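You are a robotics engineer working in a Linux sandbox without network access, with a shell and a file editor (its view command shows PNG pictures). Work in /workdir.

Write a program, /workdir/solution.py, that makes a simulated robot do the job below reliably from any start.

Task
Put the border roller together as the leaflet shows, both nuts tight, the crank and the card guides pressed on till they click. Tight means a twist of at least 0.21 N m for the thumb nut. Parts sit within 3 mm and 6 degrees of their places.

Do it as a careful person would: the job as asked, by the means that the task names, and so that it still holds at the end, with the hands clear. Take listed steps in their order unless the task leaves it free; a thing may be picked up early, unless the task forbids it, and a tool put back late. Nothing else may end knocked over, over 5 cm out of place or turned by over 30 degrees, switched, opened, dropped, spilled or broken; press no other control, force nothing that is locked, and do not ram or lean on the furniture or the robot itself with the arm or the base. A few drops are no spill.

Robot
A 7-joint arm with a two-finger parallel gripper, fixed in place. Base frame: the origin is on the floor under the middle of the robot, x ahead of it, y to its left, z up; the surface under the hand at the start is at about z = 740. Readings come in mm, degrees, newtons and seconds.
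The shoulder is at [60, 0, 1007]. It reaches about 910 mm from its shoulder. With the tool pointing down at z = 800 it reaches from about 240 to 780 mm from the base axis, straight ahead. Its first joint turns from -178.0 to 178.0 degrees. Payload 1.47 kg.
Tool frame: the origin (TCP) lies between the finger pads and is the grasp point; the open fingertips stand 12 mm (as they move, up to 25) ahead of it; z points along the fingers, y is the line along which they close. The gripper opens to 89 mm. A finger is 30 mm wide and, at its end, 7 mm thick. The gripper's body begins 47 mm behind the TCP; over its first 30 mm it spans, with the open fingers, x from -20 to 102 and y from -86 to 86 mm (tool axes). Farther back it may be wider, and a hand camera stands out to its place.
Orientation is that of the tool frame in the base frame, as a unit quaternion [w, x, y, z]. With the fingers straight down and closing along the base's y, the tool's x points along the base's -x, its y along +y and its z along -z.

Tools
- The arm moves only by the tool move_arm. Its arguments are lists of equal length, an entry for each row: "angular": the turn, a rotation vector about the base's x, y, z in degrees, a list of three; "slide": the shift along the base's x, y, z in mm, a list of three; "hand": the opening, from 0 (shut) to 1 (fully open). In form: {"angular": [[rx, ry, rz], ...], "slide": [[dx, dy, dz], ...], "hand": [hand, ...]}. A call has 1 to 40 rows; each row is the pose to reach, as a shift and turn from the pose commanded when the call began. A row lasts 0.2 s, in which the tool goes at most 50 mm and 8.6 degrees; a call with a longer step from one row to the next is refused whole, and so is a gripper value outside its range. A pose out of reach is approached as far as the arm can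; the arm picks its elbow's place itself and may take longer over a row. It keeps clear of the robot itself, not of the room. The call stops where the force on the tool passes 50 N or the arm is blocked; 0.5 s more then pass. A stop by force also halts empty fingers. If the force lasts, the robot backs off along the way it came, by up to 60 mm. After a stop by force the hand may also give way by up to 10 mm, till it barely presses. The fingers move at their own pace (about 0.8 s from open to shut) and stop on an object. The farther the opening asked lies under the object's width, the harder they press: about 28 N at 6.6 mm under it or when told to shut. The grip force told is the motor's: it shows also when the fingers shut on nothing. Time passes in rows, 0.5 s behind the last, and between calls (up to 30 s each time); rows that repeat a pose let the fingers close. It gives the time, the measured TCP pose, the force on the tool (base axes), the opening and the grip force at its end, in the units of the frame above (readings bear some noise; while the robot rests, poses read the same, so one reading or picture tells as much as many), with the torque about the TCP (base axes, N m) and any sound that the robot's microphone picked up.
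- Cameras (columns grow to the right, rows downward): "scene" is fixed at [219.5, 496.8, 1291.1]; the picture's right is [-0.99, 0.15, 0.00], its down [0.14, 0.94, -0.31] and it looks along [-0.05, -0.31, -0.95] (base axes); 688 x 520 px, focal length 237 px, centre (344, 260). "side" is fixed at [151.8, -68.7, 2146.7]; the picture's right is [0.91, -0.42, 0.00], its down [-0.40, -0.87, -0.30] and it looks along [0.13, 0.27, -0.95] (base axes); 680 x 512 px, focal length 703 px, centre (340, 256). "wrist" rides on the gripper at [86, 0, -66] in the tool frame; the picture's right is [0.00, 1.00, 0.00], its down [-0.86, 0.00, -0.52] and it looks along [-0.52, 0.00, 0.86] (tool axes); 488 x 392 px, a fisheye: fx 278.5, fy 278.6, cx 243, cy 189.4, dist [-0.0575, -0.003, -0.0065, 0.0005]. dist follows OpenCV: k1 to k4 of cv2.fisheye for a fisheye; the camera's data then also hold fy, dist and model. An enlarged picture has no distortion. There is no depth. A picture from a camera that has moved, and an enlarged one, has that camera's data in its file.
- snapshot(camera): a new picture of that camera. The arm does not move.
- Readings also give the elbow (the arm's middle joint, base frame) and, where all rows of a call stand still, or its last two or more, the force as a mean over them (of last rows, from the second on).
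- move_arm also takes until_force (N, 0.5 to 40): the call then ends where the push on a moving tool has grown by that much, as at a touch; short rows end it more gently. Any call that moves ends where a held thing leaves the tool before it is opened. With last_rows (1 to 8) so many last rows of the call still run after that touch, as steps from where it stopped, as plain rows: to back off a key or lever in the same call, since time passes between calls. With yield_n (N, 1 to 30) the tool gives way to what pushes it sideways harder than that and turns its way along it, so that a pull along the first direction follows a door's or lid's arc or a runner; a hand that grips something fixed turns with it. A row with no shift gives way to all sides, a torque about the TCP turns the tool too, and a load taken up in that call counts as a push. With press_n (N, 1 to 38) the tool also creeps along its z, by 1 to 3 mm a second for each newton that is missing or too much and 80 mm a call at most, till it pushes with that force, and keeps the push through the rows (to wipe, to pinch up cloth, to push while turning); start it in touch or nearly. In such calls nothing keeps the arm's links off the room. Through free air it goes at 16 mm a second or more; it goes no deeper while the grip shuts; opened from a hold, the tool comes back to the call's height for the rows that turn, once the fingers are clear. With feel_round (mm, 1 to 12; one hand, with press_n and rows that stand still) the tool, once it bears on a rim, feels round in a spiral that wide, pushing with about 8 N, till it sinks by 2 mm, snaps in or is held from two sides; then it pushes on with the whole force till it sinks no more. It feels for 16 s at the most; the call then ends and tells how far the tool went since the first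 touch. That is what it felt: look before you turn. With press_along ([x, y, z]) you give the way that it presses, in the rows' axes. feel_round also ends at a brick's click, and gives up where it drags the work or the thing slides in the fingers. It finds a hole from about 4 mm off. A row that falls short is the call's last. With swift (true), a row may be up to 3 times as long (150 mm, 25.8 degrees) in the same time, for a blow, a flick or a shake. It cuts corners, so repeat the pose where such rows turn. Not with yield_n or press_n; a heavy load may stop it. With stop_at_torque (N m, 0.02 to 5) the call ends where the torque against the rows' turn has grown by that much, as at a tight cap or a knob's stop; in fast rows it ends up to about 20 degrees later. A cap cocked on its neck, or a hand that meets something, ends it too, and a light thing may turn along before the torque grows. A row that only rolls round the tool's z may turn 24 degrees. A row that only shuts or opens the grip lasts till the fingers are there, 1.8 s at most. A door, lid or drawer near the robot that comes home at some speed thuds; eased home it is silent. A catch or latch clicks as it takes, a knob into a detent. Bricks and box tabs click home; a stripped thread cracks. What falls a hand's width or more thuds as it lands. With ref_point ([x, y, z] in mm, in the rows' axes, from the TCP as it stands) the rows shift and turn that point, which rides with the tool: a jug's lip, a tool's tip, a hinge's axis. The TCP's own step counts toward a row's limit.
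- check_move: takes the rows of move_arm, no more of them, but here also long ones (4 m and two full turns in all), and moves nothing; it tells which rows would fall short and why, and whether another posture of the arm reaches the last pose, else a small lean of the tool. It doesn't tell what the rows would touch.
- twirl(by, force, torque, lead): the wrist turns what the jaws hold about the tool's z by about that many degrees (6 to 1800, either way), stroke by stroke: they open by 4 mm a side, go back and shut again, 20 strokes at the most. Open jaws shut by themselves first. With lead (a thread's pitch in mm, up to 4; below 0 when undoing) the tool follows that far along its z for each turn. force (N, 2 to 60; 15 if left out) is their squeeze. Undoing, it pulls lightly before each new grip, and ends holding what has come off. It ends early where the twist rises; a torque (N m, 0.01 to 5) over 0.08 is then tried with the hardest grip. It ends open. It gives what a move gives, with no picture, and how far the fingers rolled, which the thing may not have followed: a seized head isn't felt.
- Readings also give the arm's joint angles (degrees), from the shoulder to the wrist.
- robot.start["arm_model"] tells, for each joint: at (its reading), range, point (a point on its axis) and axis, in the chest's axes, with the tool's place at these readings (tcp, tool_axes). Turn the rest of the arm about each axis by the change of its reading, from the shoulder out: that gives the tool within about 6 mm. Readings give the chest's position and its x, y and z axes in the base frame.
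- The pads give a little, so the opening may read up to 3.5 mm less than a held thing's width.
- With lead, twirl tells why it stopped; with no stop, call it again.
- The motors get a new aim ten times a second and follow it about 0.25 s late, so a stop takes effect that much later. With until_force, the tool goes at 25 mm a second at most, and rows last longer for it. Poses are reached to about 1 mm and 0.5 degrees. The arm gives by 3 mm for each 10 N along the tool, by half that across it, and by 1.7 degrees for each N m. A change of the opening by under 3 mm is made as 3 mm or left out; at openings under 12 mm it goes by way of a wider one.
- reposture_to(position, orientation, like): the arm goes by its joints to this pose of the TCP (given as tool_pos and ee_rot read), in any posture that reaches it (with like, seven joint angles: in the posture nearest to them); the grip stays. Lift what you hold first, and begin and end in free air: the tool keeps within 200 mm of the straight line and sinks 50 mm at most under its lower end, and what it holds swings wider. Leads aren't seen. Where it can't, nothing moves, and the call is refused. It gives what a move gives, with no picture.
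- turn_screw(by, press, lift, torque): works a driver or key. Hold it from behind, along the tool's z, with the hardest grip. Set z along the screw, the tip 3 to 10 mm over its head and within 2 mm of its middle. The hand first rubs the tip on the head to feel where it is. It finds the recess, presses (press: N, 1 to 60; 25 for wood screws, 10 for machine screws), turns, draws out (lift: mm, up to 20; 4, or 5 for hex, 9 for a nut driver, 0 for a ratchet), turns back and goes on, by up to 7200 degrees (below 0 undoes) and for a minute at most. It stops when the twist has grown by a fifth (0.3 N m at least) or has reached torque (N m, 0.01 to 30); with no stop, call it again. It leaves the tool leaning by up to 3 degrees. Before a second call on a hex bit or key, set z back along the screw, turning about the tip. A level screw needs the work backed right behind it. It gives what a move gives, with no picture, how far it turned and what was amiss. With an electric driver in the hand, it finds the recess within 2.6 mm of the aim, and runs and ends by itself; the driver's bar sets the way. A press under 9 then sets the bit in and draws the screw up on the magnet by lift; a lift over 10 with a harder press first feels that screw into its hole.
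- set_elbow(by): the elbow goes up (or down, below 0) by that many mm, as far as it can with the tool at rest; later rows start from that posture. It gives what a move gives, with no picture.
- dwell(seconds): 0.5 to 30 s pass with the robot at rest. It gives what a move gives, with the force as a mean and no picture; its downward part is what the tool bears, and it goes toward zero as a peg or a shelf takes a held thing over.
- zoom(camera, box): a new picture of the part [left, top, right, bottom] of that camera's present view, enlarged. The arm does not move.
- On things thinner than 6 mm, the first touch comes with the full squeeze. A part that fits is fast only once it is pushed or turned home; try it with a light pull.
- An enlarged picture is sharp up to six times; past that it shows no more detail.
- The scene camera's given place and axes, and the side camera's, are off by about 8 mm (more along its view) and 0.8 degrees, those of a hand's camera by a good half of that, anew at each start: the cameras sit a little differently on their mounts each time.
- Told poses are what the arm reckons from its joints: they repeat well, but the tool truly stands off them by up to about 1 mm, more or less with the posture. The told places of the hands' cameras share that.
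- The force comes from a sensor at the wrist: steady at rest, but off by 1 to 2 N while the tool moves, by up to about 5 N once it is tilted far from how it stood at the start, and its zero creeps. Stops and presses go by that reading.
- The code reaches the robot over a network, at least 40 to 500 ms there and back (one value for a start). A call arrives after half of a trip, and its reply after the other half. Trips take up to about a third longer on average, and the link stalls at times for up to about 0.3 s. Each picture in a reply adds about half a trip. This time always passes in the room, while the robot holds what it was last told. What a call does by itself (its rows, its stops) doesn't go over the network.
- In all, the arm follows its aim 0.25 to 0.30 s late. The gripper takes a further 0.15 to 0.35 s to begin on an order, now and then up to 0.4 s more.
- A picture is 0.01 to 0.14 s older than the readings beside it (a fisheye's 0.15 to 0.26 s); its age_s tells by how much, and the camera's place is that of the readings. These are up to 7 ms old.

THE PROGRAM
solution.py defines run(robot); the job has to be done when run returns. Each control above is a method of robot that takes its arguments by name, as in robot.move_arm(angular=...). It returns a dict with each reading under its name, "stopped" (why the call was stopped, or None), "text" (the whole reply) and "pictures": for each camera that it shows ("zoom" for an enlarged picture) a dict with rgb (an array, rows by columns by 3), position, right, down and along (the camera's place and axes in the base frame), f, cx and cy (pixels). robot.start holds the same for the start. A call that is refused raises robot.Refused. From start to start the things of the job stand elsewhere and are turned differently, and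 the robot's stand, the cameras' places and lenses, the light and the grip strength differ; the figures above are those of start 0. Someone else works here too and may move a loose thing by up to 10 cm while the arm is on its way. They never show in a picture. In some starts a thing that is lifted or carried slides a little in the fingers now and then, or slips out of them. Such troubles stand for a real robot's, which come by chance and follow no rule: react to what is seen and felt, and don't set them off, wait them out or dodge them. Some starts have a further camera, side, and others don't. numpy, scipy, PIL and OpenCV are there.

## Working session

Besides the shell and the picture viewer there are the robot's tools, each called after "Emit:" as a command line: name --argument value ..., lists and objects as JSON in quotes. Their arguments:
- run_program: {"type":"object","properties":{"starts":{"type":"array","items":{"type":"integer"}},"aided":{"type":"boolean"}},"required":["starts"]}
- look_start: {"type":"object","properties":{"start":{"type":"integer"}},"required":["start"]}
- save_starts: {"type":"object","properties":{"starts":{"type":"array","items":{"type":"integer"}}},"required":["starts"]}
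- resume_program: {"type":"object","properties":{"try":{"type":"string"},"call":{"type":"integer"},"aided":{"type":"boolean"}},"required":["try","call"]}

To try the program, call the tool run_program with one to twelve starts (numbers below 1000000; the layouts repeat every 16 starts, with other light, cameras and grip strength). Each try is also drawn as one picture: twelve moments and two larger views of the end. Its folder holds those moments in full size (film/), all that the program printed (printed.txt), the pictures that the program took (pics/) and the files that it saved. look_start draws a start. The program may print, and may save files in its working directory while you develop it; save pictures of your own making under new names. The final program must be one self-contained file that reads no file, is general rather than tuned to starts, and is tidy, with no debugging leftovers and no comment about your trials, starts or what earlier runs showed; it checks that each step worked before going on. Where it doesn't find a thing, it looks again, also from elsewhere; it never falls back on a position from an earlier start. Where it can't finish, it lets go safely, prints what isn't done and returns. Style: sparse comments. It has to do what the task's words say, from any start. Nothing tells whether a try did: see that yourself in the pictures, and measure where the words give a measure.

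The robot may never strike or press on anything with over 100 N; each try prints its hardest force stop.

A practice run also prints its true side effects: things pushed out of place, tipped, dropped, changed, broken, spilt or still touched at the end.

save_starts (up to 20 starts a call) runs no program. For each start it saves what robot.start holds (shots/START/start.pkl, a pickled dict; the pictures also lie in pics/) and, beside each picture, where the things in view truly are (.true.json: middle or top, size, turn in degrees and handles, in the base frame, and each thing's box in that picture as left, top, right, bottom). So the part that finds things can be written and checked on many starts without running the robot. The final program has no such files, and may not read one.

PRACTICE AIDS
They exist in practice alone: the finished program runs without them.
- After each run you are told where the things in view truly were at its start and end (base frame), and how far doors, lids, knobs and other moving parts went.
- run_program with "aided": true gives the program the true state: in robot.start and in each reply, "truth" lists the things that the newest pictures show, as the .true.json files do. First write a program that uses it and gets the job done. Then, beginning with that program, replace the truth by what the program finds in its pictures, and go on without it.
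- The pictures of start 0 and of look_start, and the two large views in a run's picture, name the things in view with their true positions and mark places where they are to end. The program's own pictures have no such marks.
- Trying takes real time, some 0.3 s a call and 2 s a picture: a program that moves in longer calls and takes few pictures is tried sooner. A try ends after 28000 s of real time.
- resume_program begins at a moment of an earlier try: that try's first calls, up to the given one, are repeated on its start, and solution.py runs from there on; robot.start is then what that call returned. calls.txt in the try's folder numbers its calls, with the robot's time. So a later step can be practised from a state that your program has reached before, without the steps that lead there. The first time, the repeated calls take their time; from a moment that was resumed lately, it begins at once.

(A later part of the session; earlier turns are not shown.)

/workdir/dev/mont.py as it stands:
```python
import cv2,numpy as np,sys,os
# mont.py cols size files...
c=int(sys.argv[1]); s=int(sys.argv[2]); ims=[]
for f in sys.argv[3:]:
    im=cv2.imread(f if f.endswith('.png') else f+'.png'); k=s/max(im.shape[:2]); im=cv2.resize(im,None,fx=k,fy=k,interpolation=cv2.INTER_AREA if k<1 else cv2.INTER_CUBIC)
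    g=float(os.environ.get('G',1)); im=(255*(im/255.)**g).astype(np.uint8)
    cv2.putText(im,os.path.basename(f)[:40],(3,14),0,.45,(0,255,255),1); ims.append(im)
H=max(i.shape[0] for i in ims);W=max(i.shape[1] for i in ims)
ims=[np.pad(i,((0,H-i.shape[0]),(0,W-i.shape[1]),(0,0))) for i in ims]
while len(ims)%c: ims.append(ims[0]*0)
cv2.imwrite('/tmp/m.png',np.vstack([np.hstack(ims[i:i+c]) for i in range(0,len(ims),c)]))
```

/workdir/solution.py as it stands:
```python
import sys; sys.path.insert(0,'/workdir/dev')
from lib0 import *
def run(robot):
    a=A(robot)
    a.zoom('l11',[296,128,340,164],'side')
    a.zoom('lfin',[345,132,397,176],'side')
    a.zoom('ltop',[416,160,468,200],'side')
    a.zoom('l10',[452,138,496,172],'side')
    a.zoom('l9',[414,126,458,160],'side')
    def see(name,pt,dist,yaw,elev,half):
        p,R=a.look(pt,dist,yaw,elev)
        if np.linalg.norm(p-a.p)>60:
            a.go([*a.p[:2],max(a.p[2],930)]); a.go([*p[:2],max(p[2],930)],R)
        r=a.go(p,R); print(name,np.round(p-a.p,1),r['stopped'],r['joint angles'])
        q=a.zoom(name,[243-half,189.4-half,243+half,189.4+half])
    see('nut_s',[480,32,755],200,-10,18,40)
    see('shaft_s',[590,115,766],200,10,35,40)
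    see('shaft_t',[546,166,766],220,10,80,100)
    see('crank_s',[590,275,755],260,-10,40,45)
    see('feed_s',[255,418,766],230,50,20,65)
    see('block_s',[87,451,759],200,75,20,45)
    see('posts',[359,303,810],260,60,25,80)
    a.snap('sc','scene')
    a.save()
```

View /tmp/m.png

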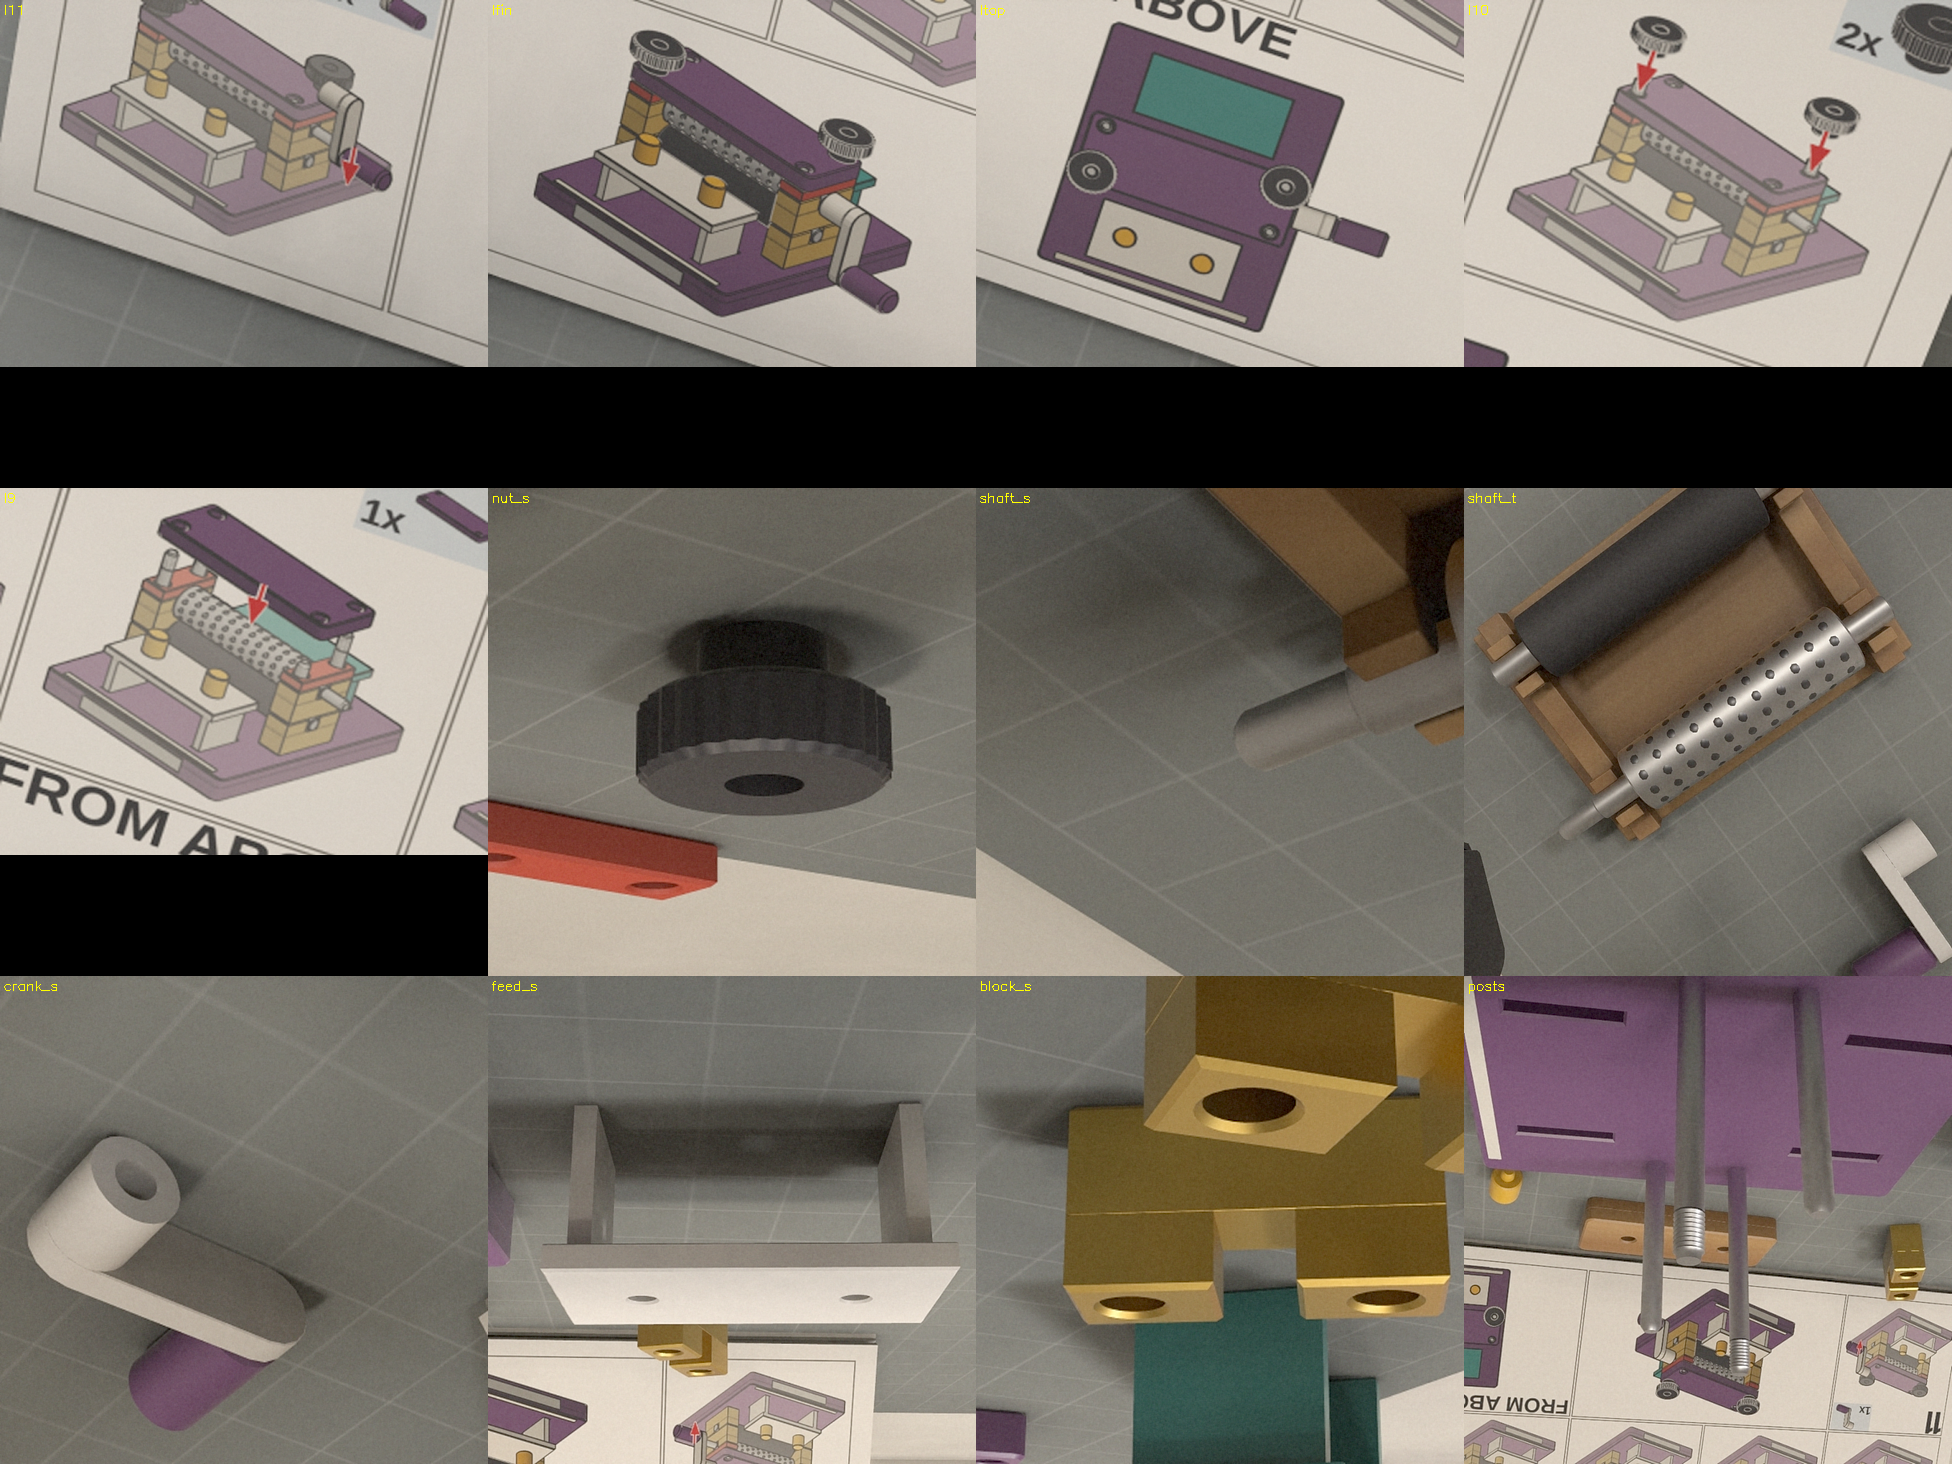

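```bash
cd /workdir; cat > dev/p1_geom.py <<'E'
import itertools

import cv2
import numpy as np
from scipy.ndimage import gaussian_filter1d
from scipy.spatial import ConvexHull
from scipy.spatial.transform import Rotation

X, Y, Z = np.eye(3)


# ---------------------------------------------------------------- poses

def unit(v):
    return v / np.maximum(np.linalg.norm(v, axis=-1, keepdims=True), 1e-12)


def rot(axis, degrees):
    return Rotation.from_rotvec(np.asarray(axis, float) * degrees, degrees=True).as_matrix()


def rotvec(R):
    return Rotation.from_matrix(R).as_rotvec(degrees=True)


def pose(p=(0, 0, 0), R=None):
    T = np.eye(4)
    T[:3, 3] = p
    if R is not None:
        T[:3, :3] = R
    return T


def turn(axis, degrees):
    return pose(R=rot(axis, degrees))


def inv(T):
    return pose(-T[:3, :3].T @ T[:3, 3], T[:3, :3].T)


def apply(T, points):
    return np.asarray(points, float) @ T[:3, :3].T + T[:3, 3]


def step(d):
    """The pose of a small shift (mm) and turn (degrees)."""
    return pose(d[:3], rot(d[3:], 1))


def offset(A, B):
    """Shift and turn from pose A to pose B, in A's axes."""
    D = inv(A) @ B
    return np.r_[D[:3, 3], rotvec(D[:3, :3])]


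def heading(v):
    return float(np.degrees(np.arctan2(v[1], v[0])))


def wrap(a):
    return (a + 180) % 360 - 180


def angle(a, b):
    return float(np.degrees(np.arccos(np.clip(unit(a) @ unit(b), -1, 1))))


def reach(A, B):
    return float(np.linalg.norm(A[:3, 3] - B[:3, 3]))


# ---------------------------------------------------------------- shapes

def rect(w, d, z, at=(0, 0), corner=0.0):
    if not corner:
        return np.array([[at[0] + i * w / 2, at[1] + j * d / 2, z] for i, j in ((1, 1), (-1, 1), (-1, -1), (1, -1))])
    centres = rect(w - 2 * corner, d - 2 * corner, z, at)
    return np.array([c + corner * rot(Z, 90 * k + a)[:, 0] for k, c in enumerate(centres) for a in range(0, 91, 18)])


def ring(r, z, at=(0, 0), n=32):
    a = np.arange(n) * 2 * np.pi / n
    return np.c_[at[0] + r * np.cos(a), at[1] + r * np.sin(a), np.full(n, float(z))]


def box(w, d, z0, z1, at=(0, 0), corner=0.0, bevel=0.0):
    loops = [rect(w, d, z0, at, corner), rect(w, d, z1 - bevel, at, corner)]
    if bevel:
        loops.append(rect(w - 2 * bevel, d - 2 * bevel, z1, at, corner and corner - bevel))
    return np.vstack(loops)


def lathe(profile, at=(0, 0)):
    return np.vstack([ring(r, z, at) for r, z in profile])


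def rod(r, z0, z1, at=(0, 0), bevels=(0, 0)):
    lo, hi = bevels
    return lathe([(r - lo, z0)] * (lo > 0) + [(r, z0 + lo), (r, z1 - hi)] + [(r - hi, z1)] * (hi > 0), at)


def along_x(points):
    return points[:, [2, 0, 1]]


class Shape:
    """Convex solids, and closed lines (with their face's normal) that are drawn on them."""

    def __init__(self, solids, lines=()):
        self.solids, self.planes, edges, start = solids, [], [], 0
        for points in solids:
            hull = ConvexHull(points)
            normals = hull.equations[:, :3]
            self.planes.append(np.unique(hull.equations.round(5), axis=0))
            for i, (corners, neighbours) in enumerate(zip(hull.simplices, hull.neighbors)):
                for k, j in enumerate(neighbours):
                    if j > i and normals[i] @ normals[j] < 0.9999:
                        edges.append((*(np.delete(corners, k) + start), *normals[i], *normals[j], 0))
            start += len(points)
        for points, normal in lines:
            n = len(points)
            edges += [(start + i, start + (i + 1) % n, *normal, *normal, 1) for i in range(n)]
            start += n
        self.vertices = np.vstack(list(solids) + [points for points, _ in lines])
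        edges = np.array(edges)
        self.ends, self.left, self.right = edges[:, :2].astype(int), edges[:, 2:5], edges[:, 5:8]
        self.drawn = edges[:, 8] > 0
        self.sharp = np.einsum('ij,ij->i', self.left, self.right) < 0.5
        self.low, self.high = self.vertices.min(0), self.vertices.max(0)
        self.middle = (self.low + self.high) / 2

    def hides(self, eye, points, slack=0.3):
        """Which points lie behind this shape, seen from the eye (all in its own axes)."""
        hidden = np.zeros(len(points), bool)
        for planes in self.planes:
            gap = planes[:, :3] @ eye + planes[:, 3] + slack
            rate = (points - eye) @ planes[:, :3].T
            t = -gap / np.where(np.abs(rate) < 1e-9, 1e-9, rate)
            first = np.where(rate < 0, t, 0).max(1)
            last = np.where(rate >= 0, t, 1).min(1)
            hidden |= first < np.minimum(last, 1)
        return hidden

    def distance(self, points):
        """A lower bound of each point's distance from the shape."""
        return np.min([(points @ p[:, :3].T + p[:, 3]).max(1) for p in self.planes], axis=0)

    def outline(self, eye, spacing, creases):
        """Evenly spread places on the edges that show from the eye: (edge, fraction along it)."""
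        a, b = self.vertices[self.ends[:, 0]], self.vertices[self.ends[:, 1]]
        view = unit(eye - a)
        left, right = np.einsum('ij,ij->i', view, self.left), np.einsum('ij,ij->i', view, self.right)
        inner = (np.minimum(left, right) > 0.12) & (self.drawn | (self.sharp & creases))
        edges = np.flatnonzero((left * right < 0) | inner)
        length = np.linalg.norm(np.cross(b - a, view), axis=1)[edges]
        total = np.cumsum(length)
        s = np.arange(spacing / 2, total[-1], spacing)
        k = np.searchsorted(total, s)
        return edges[k], 1 - (total[k] - s) / length[k]


# ---------------------------------------------------------------- pictures

class View:
    """A picture with its camera. `frame` is the camera's pose: x right, y down, z along."""

    def __init__(self, picture, tool=None):
        self.rgb = np.asarray(picture['rgb'])
        self.f = np.array([picture['f'], picture.get('fy', picture['f'])], float)
        self.c = np.array([picture['cx'], picture['cy']], float)
        self.dist = np.array(picture['dist'], float) if picture.get('model') == 'fisheye' else None
        if self.dist is None:
            self.c -= 0.5
        axes = np.column_stack([picture[k] for k in ('right', 'down', 'along')])
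        self.frame = pose(picture['position'], Rotation.from_matrix(axes).as_matrix())
        self.told, self.tool = self.frame, tool
        self.size = np.array(self.rgb.shape[1::-1])
        self.tones = cv2.GaussianBlur(np.log(self.rgb.astype(np.float32) + 25), (0, 0), 0.9)

    def pixels(self, points):
        """The pixels of points given in the camera's axes."""
        if self.dist is None:
            return points[..., :2] / np.maximum(points[..., 2:], 1e-3) * self.f + self.c
        r = np.maximum(np.hypot(points[..., 0], points[..., 1]), 1e-9)
        t = np.minimum(np.arctan2(r, points[..., 2]), 1.45)
        bent = t * np.polyval([*self.dist[::-1], 1], t * t)
        return points[..., :2] * (bent / r)[..., None] * self.f + self.c

    def project(self, points):
        return self.pixels(apply(inv(self.frame), points))

    def rays(self, pixels):
        q = (np.asarray(pixels, float) - self.c) / self.f
        if self.dist is None:
            return unit(np.concatenate([q, np.ones_like(q[..., :1])], -1)) @ self.frame[:3, :3].T
        bent = np.maximum(np.linalg.norm(q, axis=-1, keepdims=True), 1e-9)
        t = bent
        for _ in range(8):
            t = np.minimum(bent / np.polyval([*self.dist[::-1], 1], t * t), 1.45)
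        return np.concatenate([q / bent * np.sin(t), np.cos(t)], -1) @ self.frame[:3, :3].T

    def onto(self, pixels, height):
        d, eye = self.rays(pixels), self.frame[:3, 3]
        return eye + d * ((height - eye[2]) / np.minimum(d[..., 2:], -1e-3))

    def shows(self, pixels, margin=2):
        return ((pixels >= margin) & (pixels < self.size - 1 - margin)).all(-1)

    def sample(self, image, pixels):
        q = pixels.astype(np.float32)
        return cv2.remap(image, q[..., 0], q[..., 1], cv2.INTER_LINEAR, borderMode=cv2.BORDER_REPLICATE)


class Edges:
    """A shape's edges in one view, each matched with the likeliest edge in the picture."""

    def __init__(self, view, shape, T, span, screens=(), creases=False):
        M = inv(view.frame) @ T
        eye = inv(M)[:3, 3]
        self.view, self.scale = view, np.linalg.norm(eye - shape.middle) / view.f[0]
        edges, t = shape.outline(eye, max(4 * self.scale, 0.7), creases)
        a, b = (shape.vertices[shape.ends[edges, k]] for k in (0, 1))
        points = a + (b - a) * t[:, None]
        px = view.pixels(apply(M, points))
        keep = view.shows(px, 4) & (apply(M, points)[:, 2] > 20)
        own = shape.drawn[edges]
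        keep[keep] = ~np.where(own[keep], shape.hides(eye, points[keep] + 1.5 * shape.left[edges[keep]]),
                               shape.hides(eye, points[keep]))
        for other, S in screens:
            K = inv(S) @ T
            keep[keep] = ~other.hides(apply(K, eye), apply(K, points[keep]))
        self.edges, self.t, self.points, px = edges[keep], t[keep], points[keep], px[keep]
        self.count = len(px)
        if not self.count:
            return
        ahead = unit(view.pixels(apply(M, self.points + 0.1 * unit(b - a)[keep])) - px)
        self.normal = ahead[:, ::-1] * [1, -1]
        n = int(np.clip(span / self.scale, 3, 70)) + 1
        s = np.arange(-n, n + 1)
        line = px[:, None] + s[:, None] * self.normal[:, None]
        profile = sum(view.sample(view.tones, line + k * ahead[:, None]) for k in (-2, 0, 2)) / 3
        change = np.gradient(profile, axis=1)
        grey = change.mean(2, keepdims=True)
        power = np.sqrt(grey[..., 0] ** 2 + 3 * ((change - grey) ** 2).sum(2))
        peak = (power[:, 1:-1] >= power[:, :-2]) & (power[:, 1:-1] > power[:, 2:])
        merit = peak * np.minimum(power[:, 1:-1], 0.12) ** 0.8 * np.exp(-1.2 * (s[1:-1] / n) ** 2)
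        k, rows = merit.argmax(1) + 1, np.arange(len(px))
        before, best, after = power[rows, k - 1], power[rows, k], power[rows, k + 1]
        shift = s[k] + np.clip(0.5 * (before - after) / np.minimum(before - 2 * best + after, -1e-9), -1, 1)
        self.target = px + shift[:, None] * self.normal
        self.trust = np.clip((best - 0.008) / 0.025, 0, 1) * peak[rows, k - 1]

    def errors(self, T, frame=None):
        """How far (mm, across the line of sight) each edge stands off its match."""
        M = inv(self.view.frame if frame is None else frame) @ T
        return ((self.view.pixels(apply(M, self.points)) - self.target) * self.normal).sum(1) * self.scale


def fit(views, shape, T, loose, spans=(4, 2.5, 1.5, 0.9, 0.6), screens=(), creases=False):
    """Refine a pose on the pictures' edges. `loose` is how far it may be off along and about its own axes.

    Returns the pose and the share of its edges that were found in place.
    """
    first, loose, share = T, np.maximum(np.array(loose, float), 1e-3), 0.0
    for span in spans:
        found = [Edges(v, shape, T, span, screens, creases and span < 1.6) for v in views]
        found = [e for e in found if e.count]
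        if sum(e.count for e in found) < 15:
            return first, 0.0
        trust = np.concatenate([e.trust for e in found])
        grain = np.concatenate([np.full(e.count, e.scale) for e in found])
        width = np.maximum(0.35 * span, 0.7 * grain)

        def errors(P):
            return np.concatenate([e.errors(P) for e in found])

        r = errors(T)
        J = np.column_stack([(errors(T @ step(d)) - r) * 100 for d in np.eye(6) / 100])
        d, before = np.zeros(6), offset(first, T)
        for _ in range(6):
            w = trust / (1 + ((r + J @ d) / width) ** 2) ** 2 / (6 * width ** 2)
            H = (J.T * w) @ J + np.diag(loose ** -2)
            d = -np.linalg.solve(H, (J.T * w) @ r + before / loose ** 2)
        T = T @ step(d)
        share = float(np.mean((np.abs(errors(T)) < np.maximum(0.45, grain)) & (trust > 0.1)))
    return T, share
E
cat > dev/dims.py <<'E'
import sys,pickle; sys.path.insert(0,'/workdir/dev')
from p1_geom import *
def base(t=12,px=55,py=15.5,r=4,h1=105,h2=88,sx=35,sy=50,sl=40,sw=6,sty=-82,stw=5,stl=120,cr=4,w=140,d=176,bv=.8,pb=1.2):
    S=[box(w,d,0,t,corner=cr,bevel=bv)]+[rod(r,t,h1 if i*j>0 else h2,(i*px,j*py),(0,pb)) for i in(-1,1) for j in(-1,1)]
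    L=[(rect(sw,sl,t,(i*sx,j*sy)),Z) for i in(-1,1) for j in(-1,1)]+[(rect(stl,stw,t+.2,(0,sty)),Z)]
    return S,L
def block(h=27,h0=17,g=11,hy=15.5,hr=4.6,hd=1,w=16,l=50,bv=.8):
    return [box(w,l,0,h0)]+[box(w,(l-g)/2,h0,h,(0,j*(l+g)/4),bevel=bv) for j in(-1,1)],[(ring(hr,h-hd,(0,j*hy)),Z) for j in(-1,1)]
def pad(h=8,hy=15.5,hr=4.6,hd=1,w=16,l=50,bv=.5):
    return [box(w,l,0,h,bevel=bv)],[(ring(hr,h-hd,(0,j*hy)),Z) for j in(-1,1)]
def bridge(h=12,hx=55,hy=15.5,hr=4.6,hd=1,w=130,l=50,bv=.8,cr=4):
    return [box(w,l,0,h,corner=cr,bevel=bv)],[(ring(hr,h-hd,(i*hx,j*hy)),Z) for i in(-1,1) for j in(-1,1)]
def table(h=40,t=5,lx=35,lw=5,ll=38,w=86,l=44,hx=23,hr=3,hy=0.01,bv=.5,holes=True):
    return [box(w,l,h-t,h,bevel=bv)]+[box(lw,ll,0,h-t,(i*lx,0)) for i in(-1,1)],[(ring(hr,h,(i*hx,hy)),Z) for i in(-1,1)]*holes
def nut(R=14.8,r=8,h0=8,h=18,hr=4.5,bv=1):
    return [rod(r,0,h0),rod(R,h0,h,bevels=(bv,bv))],[(ring(hr,h),Z)]
def guide(R=7,r=3,pl=7,h=15,bv=.8,pb=1):
    return [along_x(rod(R,-h,0,bevels=(bv,bv))),along_x(rod(r,0,pl,bevels=(0,pb)))],[]
def roller(R=13,b=45,r=5,a=64,e=81,er=4,bv=.8,eb=1,long=True):
    return [along_x(rod(R,-b,b,bevels=(bv,bv))),along_x(rod(r,-a,a,bevels=(.5,.5)))]+[along_x(rod(er,a,e,bevels=(0,eb)))]*long,[]
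def crank(R=9,hl=15,t=6,L=42,r=8,gl=30,gb=2,ar=9,br=4):
    # x along the bore (hub mouth at 0, the shaft enters toward +x), y to the handle
    return [along_x(rod(R,0,hl)),along_x(np.vstack([rod(R,hl,hl+t),rod(ar,hl,hl+t,(L,0))])),along_x(rod(r,hl+t,hl+t+gl,(L,0),(0,gb)))],[(along_x(ring(br,0)),-X)]
def load(*runs):
    V={}
    for r in runs:
        for k,p in pickle.load(open(f'/workdir/runs/{r}/shots.pkl','rb')).items(): V[k]=View(p,pose(p['tp'],p['tR']))
    return V
def overlay(v,items,g=.7):
    im=(255*(v.rgb[...,::-1]/255.)**g).astype(np.uint8).copy()
    for sh,T in items:
        e=Edges(v,sh,T,1,creases=True)
        if e.count:
            for q in v.project(apply(T,e.points)): cv2.circle(im,(int(q[0]*16),int(q[1]*16)),10,(0,255,0),-1,cv2.LINE_AA,4)
    return im
def P(x,y,yaw,z=746): return pose([x,y,z],rot(Z,yaw))
E
cat > /tmp/a.py <<'E'
import sys; sys.path.insert(0,'/workdir/dev')
from dims import *
V=load('004_start0','005_start0')
for k in ['base0','base1','nut','exit','posts']: print(k,np.round(offset(np.eye(4),inv(V[k].tool)@V[k].told),2))
it=[('base0',base,P(359,303,52)),('base1',base,P(359,303,52)),('posts',base,P(359,303,52)),('block',block,P(354,506,-23)),('pad',pad,P(563,-14,-49)),('bridge',bridge,P(243,648,54)),('feed',table,P(255,418,140)),('shaft_t',roller,P(541,173,-45,766))]
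for k,f,T in it:
    sh=Shape(*f())
    T2,s=fit([V[k]],sh,T,[5,5,3,1,1,3],spans=(8,6,4,2.5,1.5,1,.6))
    print(k,np.round(offset(T,T2),1),s)
    cv2.imwrite(f'/tmp/o_{k}.png',overlay(V[k],[(sh,T2)]))
E
python3 /tmp/a.py; cd /tmp; python3 /workdir/dev/mont.py 4 488 o_base0 o_base1 o_posts o_block o_pad o_bridge o_feed o_shaft_t
```

```text
base0 [ 85.62   0.84 -65.56 -24.41 -24.34  87.51]
base1 [ 85.35   0.7  -65.96 -24.43 -24.46  87.47]
nut [ 85.9    1.13 -65.7  -24.34 -24.24  87.47]
exit [ 85.12  -0.21 -65.59 -24.41 -24.3   87.6 ]
posts [ 85.93   0.42 -65.26 -24.4  -24.33  87.65]
base0 [-0.3  5.1  2.7  0.2 -0.7 -0.3] 0.6353340883352209
base1 [-0.2  5.2  3.5  0.2  0.6 -0.3] 0.649810366624526
posts [ 3.2  3.8  0.2  0.  -0.9 -0.3] 0.6313513513513513
block [-5.2 -0.  -3.2 -0.2  0.   0.2] 0.9207920792079208
pad [-4.3  4.5 -5.8  0.4 -0.2  0.4] 0.9732824427480916
bridge [-1.2  3.9 -4.3 -0.  -0.4 -0. ] 0.8264705882352941
feed [ 5.2  0.3 -3.  -0.6  0.2  0.3] 0.8376068376068376
shaft_t [-1.8 -0.3 -1.5  0.1  0.1  0.5] 0.7071129707112971
```

View /tmp/m.png

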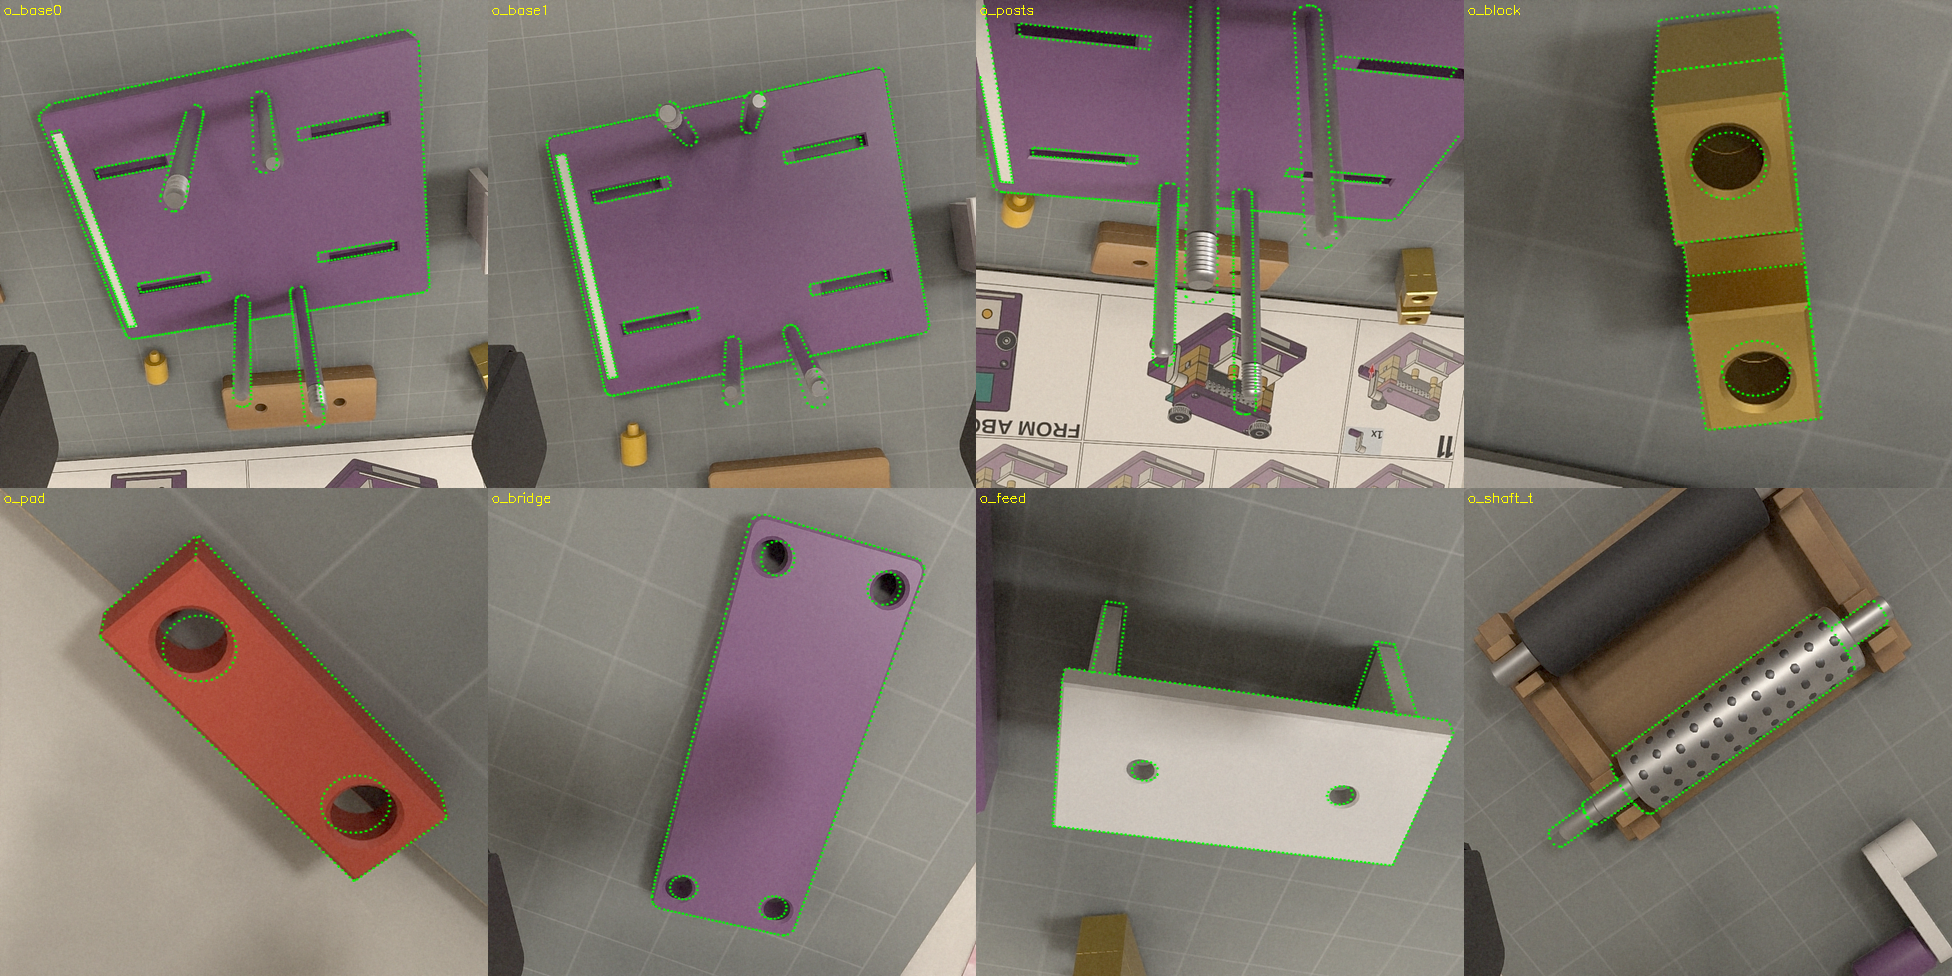

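```bash
cd /workdir; cat > /tmp/a.py <<'E'
import pickle,json,numpy as np,cv2,glob
for i in range(16):
    s=pickle.load(open(f'shots/{i}/start.pkl','rb'))
    th={}
    for f in glob.glob(f'shots/{i}/pics/*.true.json'):
        for t in json.load(open(f))['things']:
            th[(t['name'],tuple(t['centre']))]=t
    b=[t for t in th.values() if t['name']=='roller base'][0]; ro=[t for t in th.values() if t['name']=='plain roller'][0]
    az=np.degrees(np.arctan2(b['centre'][1],b['centre'][0]-60))
    out=[]
    for t in th.values():
        r=np.hypot(t['centre'][0]-60,t['centre'][1])
        if r>670 or r<270 or (t['tilt'] not in(0,90)) or t['foot_top_z'][0]<745: out.append(f"{t['name']} r{r:.0f} t{t['tilt']} z{t['foot_top_z'][0]:.0f}")
    print(i,len(th),'base r',round(np.hypot(b['centre'][0]-60,b['centre'][1])),'az',round(az),'yaw',b['yaw'],'roll yaw',ro['yaw'],'|',', '.join(out))
ims=[]
for i in range(8,16):
    s=pickle.load(open(f'shots/{i}/start.pkl','rb'));ims.append(cv2.resize(s['pictures']['side']['rgb'][...,::-1],(488,368),interpolation=cv2.INTER_AREA))
cv2.imwrite(f'/tmp/m.png',np.vstack([np.hstack(ims[4*j:4*j+4]) for j in range(2)]))
E
python3 /tmp/a.py
```

```text
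0 16 base r 426 az 45 yaw 52.0 roll yaw 45.0 | top bridge r673 t0 z746
1 16 base r 470 az 48 yaw -45.0 roll yaw 45.0 | exit table r552 t5 z740, thumb nut r528 t0 z740
2 16 base r 502 az 42 yaw 134.0 roll yaw 46.0 | bearing block r589 t11 z740, top bridge r691 t0 z746, thumb nut r697 t0 z746
3 16 base r 509 az 48 yaw -47.0 roll yaw 43.0 | bearing block r704 t0 z746, exit table r645 t5 z740
4 16 base r 561 az 36 yaw -47.0 roll yaw 43.0 | pressure pad r720 t0 z746, top bridge r723 t0 z746, thumb nut r790 t0 z746
5 16 base r 511 az 36 yaw -44.0 roll yaw 46.0 | bearing block r680 t0 z746, pressure pad r699 t0 z746, exit table r458 t11 z739
6 16 base r 365 az -18 yaw -24.0 roll yaw 1.0 | 
7 16 base r 416 az 26 yaw 9.0 roll yaw 45.0 | pressure pad r713 t0 z746, exit table r465 t5 z740
8 16 base r 523 az 32 yaw -43.0 roll yaw 47.0 | pressure pad r682 t0 z746, thumb nut r776 t0 z746
9 16 base r 494 az 41 yaw -46.0 roll yaw 44.0 | exit table r558 t5 z740, thumb nut r692 t0 z746
10 16 base r 547 az 44 yaw -46.0 roll yaw 44.0 | bearing block r685 t0 z746, pressure pad r595 t33 z740, top bridge r762 t0 z746, thumb nut r729 t0 z746
11 16 base r 456 az 34 yaw 139.0 roll yaw 45.0 | pressure pad r722 t0 z746
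12 16 base r 491 az 24 yaw -143.0 roll yaw 43.0 | thumb nut r712 t0 z746
13 16 base r 412 az -16 yaw -90.0 roll yaw 0.0 | bearing block r388 t15 z740, bearing block r267 t0 z746, feed table r224 t0 z746
14 16 base r 490 az 65 yaw -48.0 roll yaw 42.0 | exit table r650 t5 z740, top bridge r697 t0 z746
15 16 base r 542 az 33 yaw -80.0 roll yaw 42.0 | bearing block r759 t0 z746, bearing block r564 t16 z740, bearing block r705 t0 z746, pressure pad r722 t0 z746, dotted roller r702 t90 z751, exit table r711 t180 z740, top bridge r706 t0 z746, card guide r684 t90 z746, thumb nut r759 t0 z746, thumb nut r690 t0 z746
```

View /tmp/m.png

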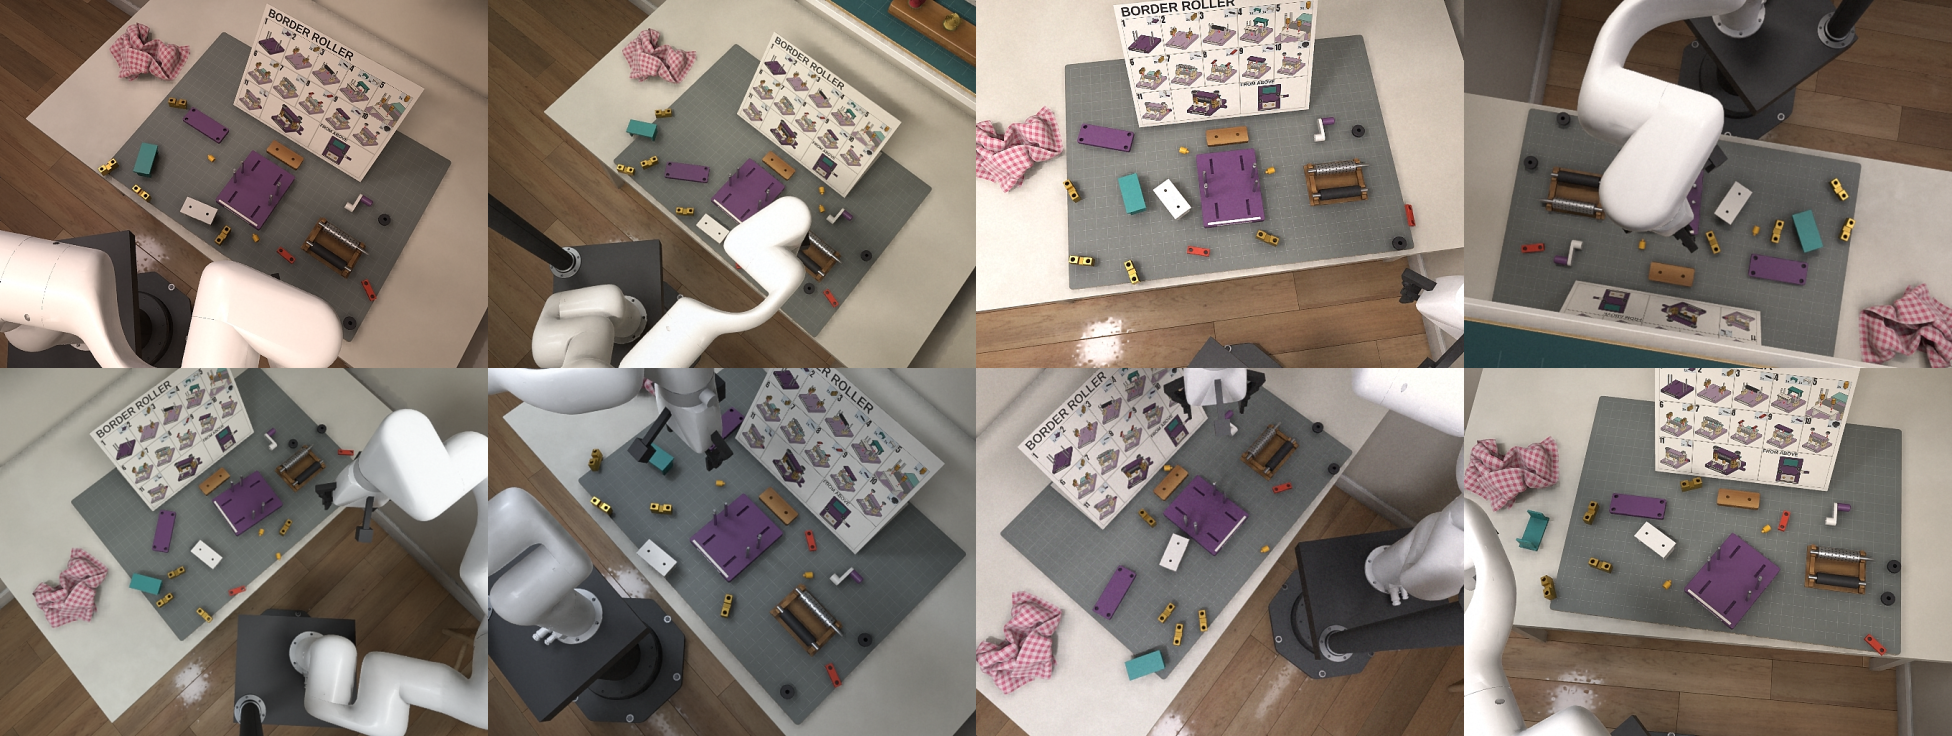

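```bash
cd /workdir; cat > dev/p3_arm.py <<'E'
# ---------------------------------------------------------------- the arm

DOWN = np.diag([-1.0, 1.0, -1.0])
FULL_WIDTH = 88.7


def turns(axes, radians):
    """Rotation matrices about one axis for many angles."""
    K = np.cross(np.eye(3), axes)
    s, c = np.sin(radians)[:, None, None], np.cos(radians)[:, None, None]
    return np.eye(3) + s * K + (1 - c) * (K @ K)


class Kinematics:
    def __init__(self, start):
        model = start['arm_model']
        chest = pose(start['chest position'], np.array(start['chest axes'], float).T)
        self.at, self.range = np.array(model['at']), np.array(model['range'])
        self.points, self.axes = apply(chest, model['point']), unit(np.array(model['axis']) @ chest[:3, :3].T)
        self.tool = tool_pose(start)
        self.shoulder = self.points[0]

    def forward(self, q):
        """Tool poses, joint places and joint axes for rows of joint angles."""
        T = np.tile(np.eye(4), (len(q), 1, 1))
        points, axes = np.empty((2, len(q), 7, 3))
        for i in range(7):
            points[:, i] = T[:, :3, :3] @ self.points[i] + T[:, :3, 3]
            axes[:, i] = T[:, :3, :3] @ self.axes[i]
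            link = np.tile(np.eye(4), (len(q), 1, 1))
            link[:, :3, :3] = turns(self.axes[i], np.radians(q[:, i] - self.at[i]))
            link[:, :3, 3] = self.points[i] - link[:, :3, :3] @ self.points[i]
            T = T @ link
        return T @ self.tool, points, axes

    def solve(self, goals, like=None):
        """Elbow-up joint angles for tool poses, and whether each pose is reached."""
        goals = np.asarray(goals)
        if like is None:
            wrist = goals[:, :3, 3] - 200 * goals[:, :3, 2] - self.shoulder
            q = np.tile([0.0, 20, 0, 95, 0, 75, 0], (len(goals), 1))
            q[:, 0] = np.degrees(np.arctan2(wrist[:, 1], wrist[:, 0]))
            D = self.forward(q)[0][:, :3, :3].transpose(0, 2, 1) @ goals[:, :3, :3]
            q[:, 6] = np.degrees(np.arctan2(D[:, 1, 0] - D[:, 0, 1], D[:, 0, 0] + D[:, 1, 1]))
        else:
            q = np.tile(np.asarray(like, float), (len(goals), 1))
        low, high = self.range[:, 0] + 4, self.range[:, 1] - 4
        low[3] = 32
        for k in range(45):
            q = np.clip(q, low, high)
            T, points, axes = self.forward(q)
            spin = Rotation.from_matrix(goals[:, :3, :3] @ T[:, :3, :3].transpose(0, 2, 1)).as_rotvec()
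            error = np.c_[(goals[:, :3, 3] - T[:, :3, 3]) / 300, spin]
            J = np.concatenate([np.cross(axes, T[:, None, :3, 3] - points) / 300, axes], 2).transpose(0, 2, 1)
            for _ in range(2):
                inverse = J.transpose(0, 2, 1) @ np.linalg.inv(J @ J.transpose(0, 2, 1) + 2e-3 * np.eye(6))
                pull = np.zeros_like(q)
                pull[:, 2] = -0.4 * np.radians(q[:, 2]) * (k < 25)
                dq = pull + (inverse @ (error - (J @ pull[..., None])[..., 0])[..., None])[..., 0]
                J = J * ~(((q <= low) & (dq < 0)) | ((q >= high) & (dq > 0)))[:, None]
            q = q + np.degrees(dq) * np.minimum(1, 0.4 / np.abs(dq).max(1, keepdims=True).clip(1e-9))
        return np.clip(q, low, high), np.abs(error).max(1) < 0.003


def tool_pose(reading):
    w, x, y, z = reading['ee_rot']
    return pose(reading['tool_pos'], Rotation.from_quat([x, y, z, w]).as_matrix())


def shifted(T, by):
    return pose(T[:3, 3] + by, T[:3, :3])


def between(A, B, t):
    return pose(A[:3, 3] + t * (B[:3, 3] - A[:3, 3]), rot(rotvec(B[:3, :3] @ A[:3, :3].T), t) @ A[:3, :3])


def apart(A, B):
    return reach(A, B), float(np.linalg.norm(offset(A, B)[3:]))
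E
cat > dev/mk.sh <<'E'
#!/bin/bash
# mk.sh parts... -> solution.py
cd /workdir/dev; python3 - "$@" <<'P'
import sys
open('/workdir/solution.py','w').write('\n\n\n'.join(open(f).read().strip('\n') for f in sys.argv[1:])+'\n')
P
E
chmod +x dev/mk.sh
cat > dev/t_collect.py <<'E'
import pickle
def run(robot):
    K=Kinematics(robot.start); st={'r':robot.start,'hand':1.0}; shots={}
    def follow(path,**kw):
        while path:
            T=tool_pose(st['r']); n=0
            while n<min(38,len(path)) and apart(T,path[n])[1]<160: n+=1
            ch,path=path[:n],path[n:]
            if not path: ch=ch+[ch[-1]]*2
            st['r']=robot.move_arm(angular=[rotvec(P[:3,:3]@T[:3,:3].T).tolist() for P in ch],slide=[(P[:3,3]-T[:3,3]).tolist() for P in ch],hand=[st['hand']]*len(ch),**kw)
            if st['r']['stopped']: print('STOP',st['r']['text']); return
    def line(B,**kw):
        A=tool_pose(st['r']); d,a=apart(A,B); n=int(max(1,np.ceil(d/45),np.ceil(a/8)))
        follow([between(A,B,(i+1)/n) for i in range(n)],**kw)
    def travel(B,h=890):
        A=tool_pose(st['r']); A1=shifted(A,Z*max(0,h-A[2,3])); B1=shifted(B,Z*max(0,h-B[2,3]))
        q1,ok=K.solve([B1]); 
        if not ok[0] or not K.solve([B])[1][0]: return False
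        if reach(A,A1)>1: line(A1)
        q0=np.array(st['r']['joint angles']); n=int(np.abs(q1[0]-q0).sum()/6)+3
        P=list(K.forward(q0+(q1[0]-q0)*(np.arange(1,n+1)/n)[:,None])[0]); P[-1]=B1
        follow([shifted(p,Z*max(0,h-p[2,3])) for p in P]); line(B)
        return q1[0]
    def look(pt,dist,yaw,elev):
        R=rot(Z,yaw)@rot(Y,elev-58.85)@DOWN
        return pose(np.array(pt)-R@np.array([-0.5173,0,0.8558])*dist-R@np.array([86,0,-66.]),R)
    def zoom(name,half,cam='wrist',box=None):
        r=robot.zoom(camera=cam,box=box or [243-half,189.4-half,243+half,189.4+half]); p=dict(r['pictures']['zoom'])
        T=tool_pose(r if 'tool_pos' in r else st['r']); p['tp']=T[:3,3];p['tR']=T[:3,:3]; p['w']=st['r']['width']; p['q']=st['r']['joint angles']; shots[name]=p; return r
    def see(name,pt,dist,size,views):
        for i,(yaw,elev) in enumerate(views):
            B=look(pt,dist,yaw,elev); q=travel(B)
            if q is False: print(name,i,'no ik'); continue
            T0=tool_pose(st['r']); st['r']=robot.dwell(seconds=0.6)
            r=zoom(f'{name}_{i}',max(41,278*size/dist)); v=View(shots[f'{name}_{i}']); T=tool_pose(st['r'])
            print(name,i,'err',np.round(offset(B,T),1),'settle %.2f'%reach(T,T0),'cam',np.round(offset(np.eye(4),inv(T)@v.told),2),'dq',np.round(np.array(st['r']['joint angles'])-q))
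        return r
    r=see('base',[359,303,785],280,112,[(20,59),(100,59),(160,75),(225,85),(290,70),(335,59),(70,40)])
    print(list(r))
    see('roll',[525,147,766],230,95,[(40,59),(110,59),(-40,59),(200,75)])
    see('crank',[580,262,755],200,50,[(45,59),(110,55),(-40,55),(0,75)])
    see('nut',[480,32,755],180,26,[(40,59),(120,45),(-70,45)])
    see('guide',[486,332,753],200,26,[(0,59),(90,65),(-45,59)])
    see('feed',[255,418,766],210,62,[(20,45),(110,45),(-30,59),(170,65)])
    see('block',[87,451,759],190,38,[(30,45),(130,50),(200,65),(-30,59)])
    see('pad',[178,303,750],190,34,[(130,50),(200,65),(-30,59)])
    see('bridge',[243,648,752],220,80,[(40,55),(100,50),(140,59),(0,59)])
    see('exit',[112,562,766],210,62,[(40,45),(130,45),(0,59)])
    sc=View(robot.start['pictures']['side'])
    sc=View(robot.start['pictures']['scene'])
    for nm,yaw,hand in [('g_open',125,1),('g_30',125,.34),('g_side',215,.34)]:
        B=pose([400,330,1000],rot(Z,yaw+100)@DOWN); st['hand']=hand; travel(B); st['r']=robot.dwell(seconds=1)
        c=sc.project(np.array([400,330,1080.])); zoom(nm,0,'scene',[c[0]-130,c[1]-130,c[0]+130,c[1]+130])
        zoom(nm+'_w',0,box=[113,130,373,390])
    pickle.dump(shots,open('shots.pkl','wb'))
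E
dev/mk.sh p1_geom.py p3_arm.py t_collect.py; python3 - <<'E'
import pickle,time,sys
sys.path.insert(0,'/workdir')
from solution import *
for i in (0,3):
    s=pickle.load(open(f'shots/{i}/start.pkl','rb')); K=Kinematics(s)
    t=time.time()
    G=[pose([60+r,0,780],rot(Z,y)@DOWN) for r in(200,400,690,710,730) for y in(0,90,180)]
    q,ok=K.solve(G); print(time.time()-t); 
    if i==0: print(np.c_[q.round(),ok])
    print(K.forward(np.array([[49.5, 28.3, 12.1, 99.9, -7.3, 52.4, -175.2]]))[0][0,:3,3])
E
```

```text
0.026328563690185547
[[ -46.  -60.   71.  177.   69.   61.  137.    1.]
 [ -46.  -62.   72.  177.   70.   63.   47.    1.]
 [ -46.  -61.   71.  177.   70.   62.  -43.    1.]
 [ -38.   10.   37.  143.  -12.   29. -171.    1.]
 [   0.    8.    0.  144.   -0.   29.   90.    1.]
 [  -0.    8.   -0.  144.    0.   29.   -0.    1.]
 [ -12.   60.   21.   60.  -21.   64. -171.    1.]
 [   0.   57.   -0.   61.   -0.   62.   90.    1.]
 [  -0.   57.   -0.   61.    0.   62.   -0.    1.]
 [ -11.   68.   26.   46.  -26.   71. -171.    1.]
 [   0.   65.   -0.   48.   -0.   68.   90.    1.]
 [  -0.   65.   -0.   47.    0.   68.   -0.    1.]
 [ -10.   76.   37.   32.  -36.   77. -171.    0.]
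 [   0.   73.   -0.   32.    0.   74.   90.    0.]
 [  -0.   73.   -0.   32.    0.   74.   -0.    0.]]
[350.21986802 499.63878762 846.68352701]
0.02476787567138672
[350.20382682 500.02595029 846.82024905]
```

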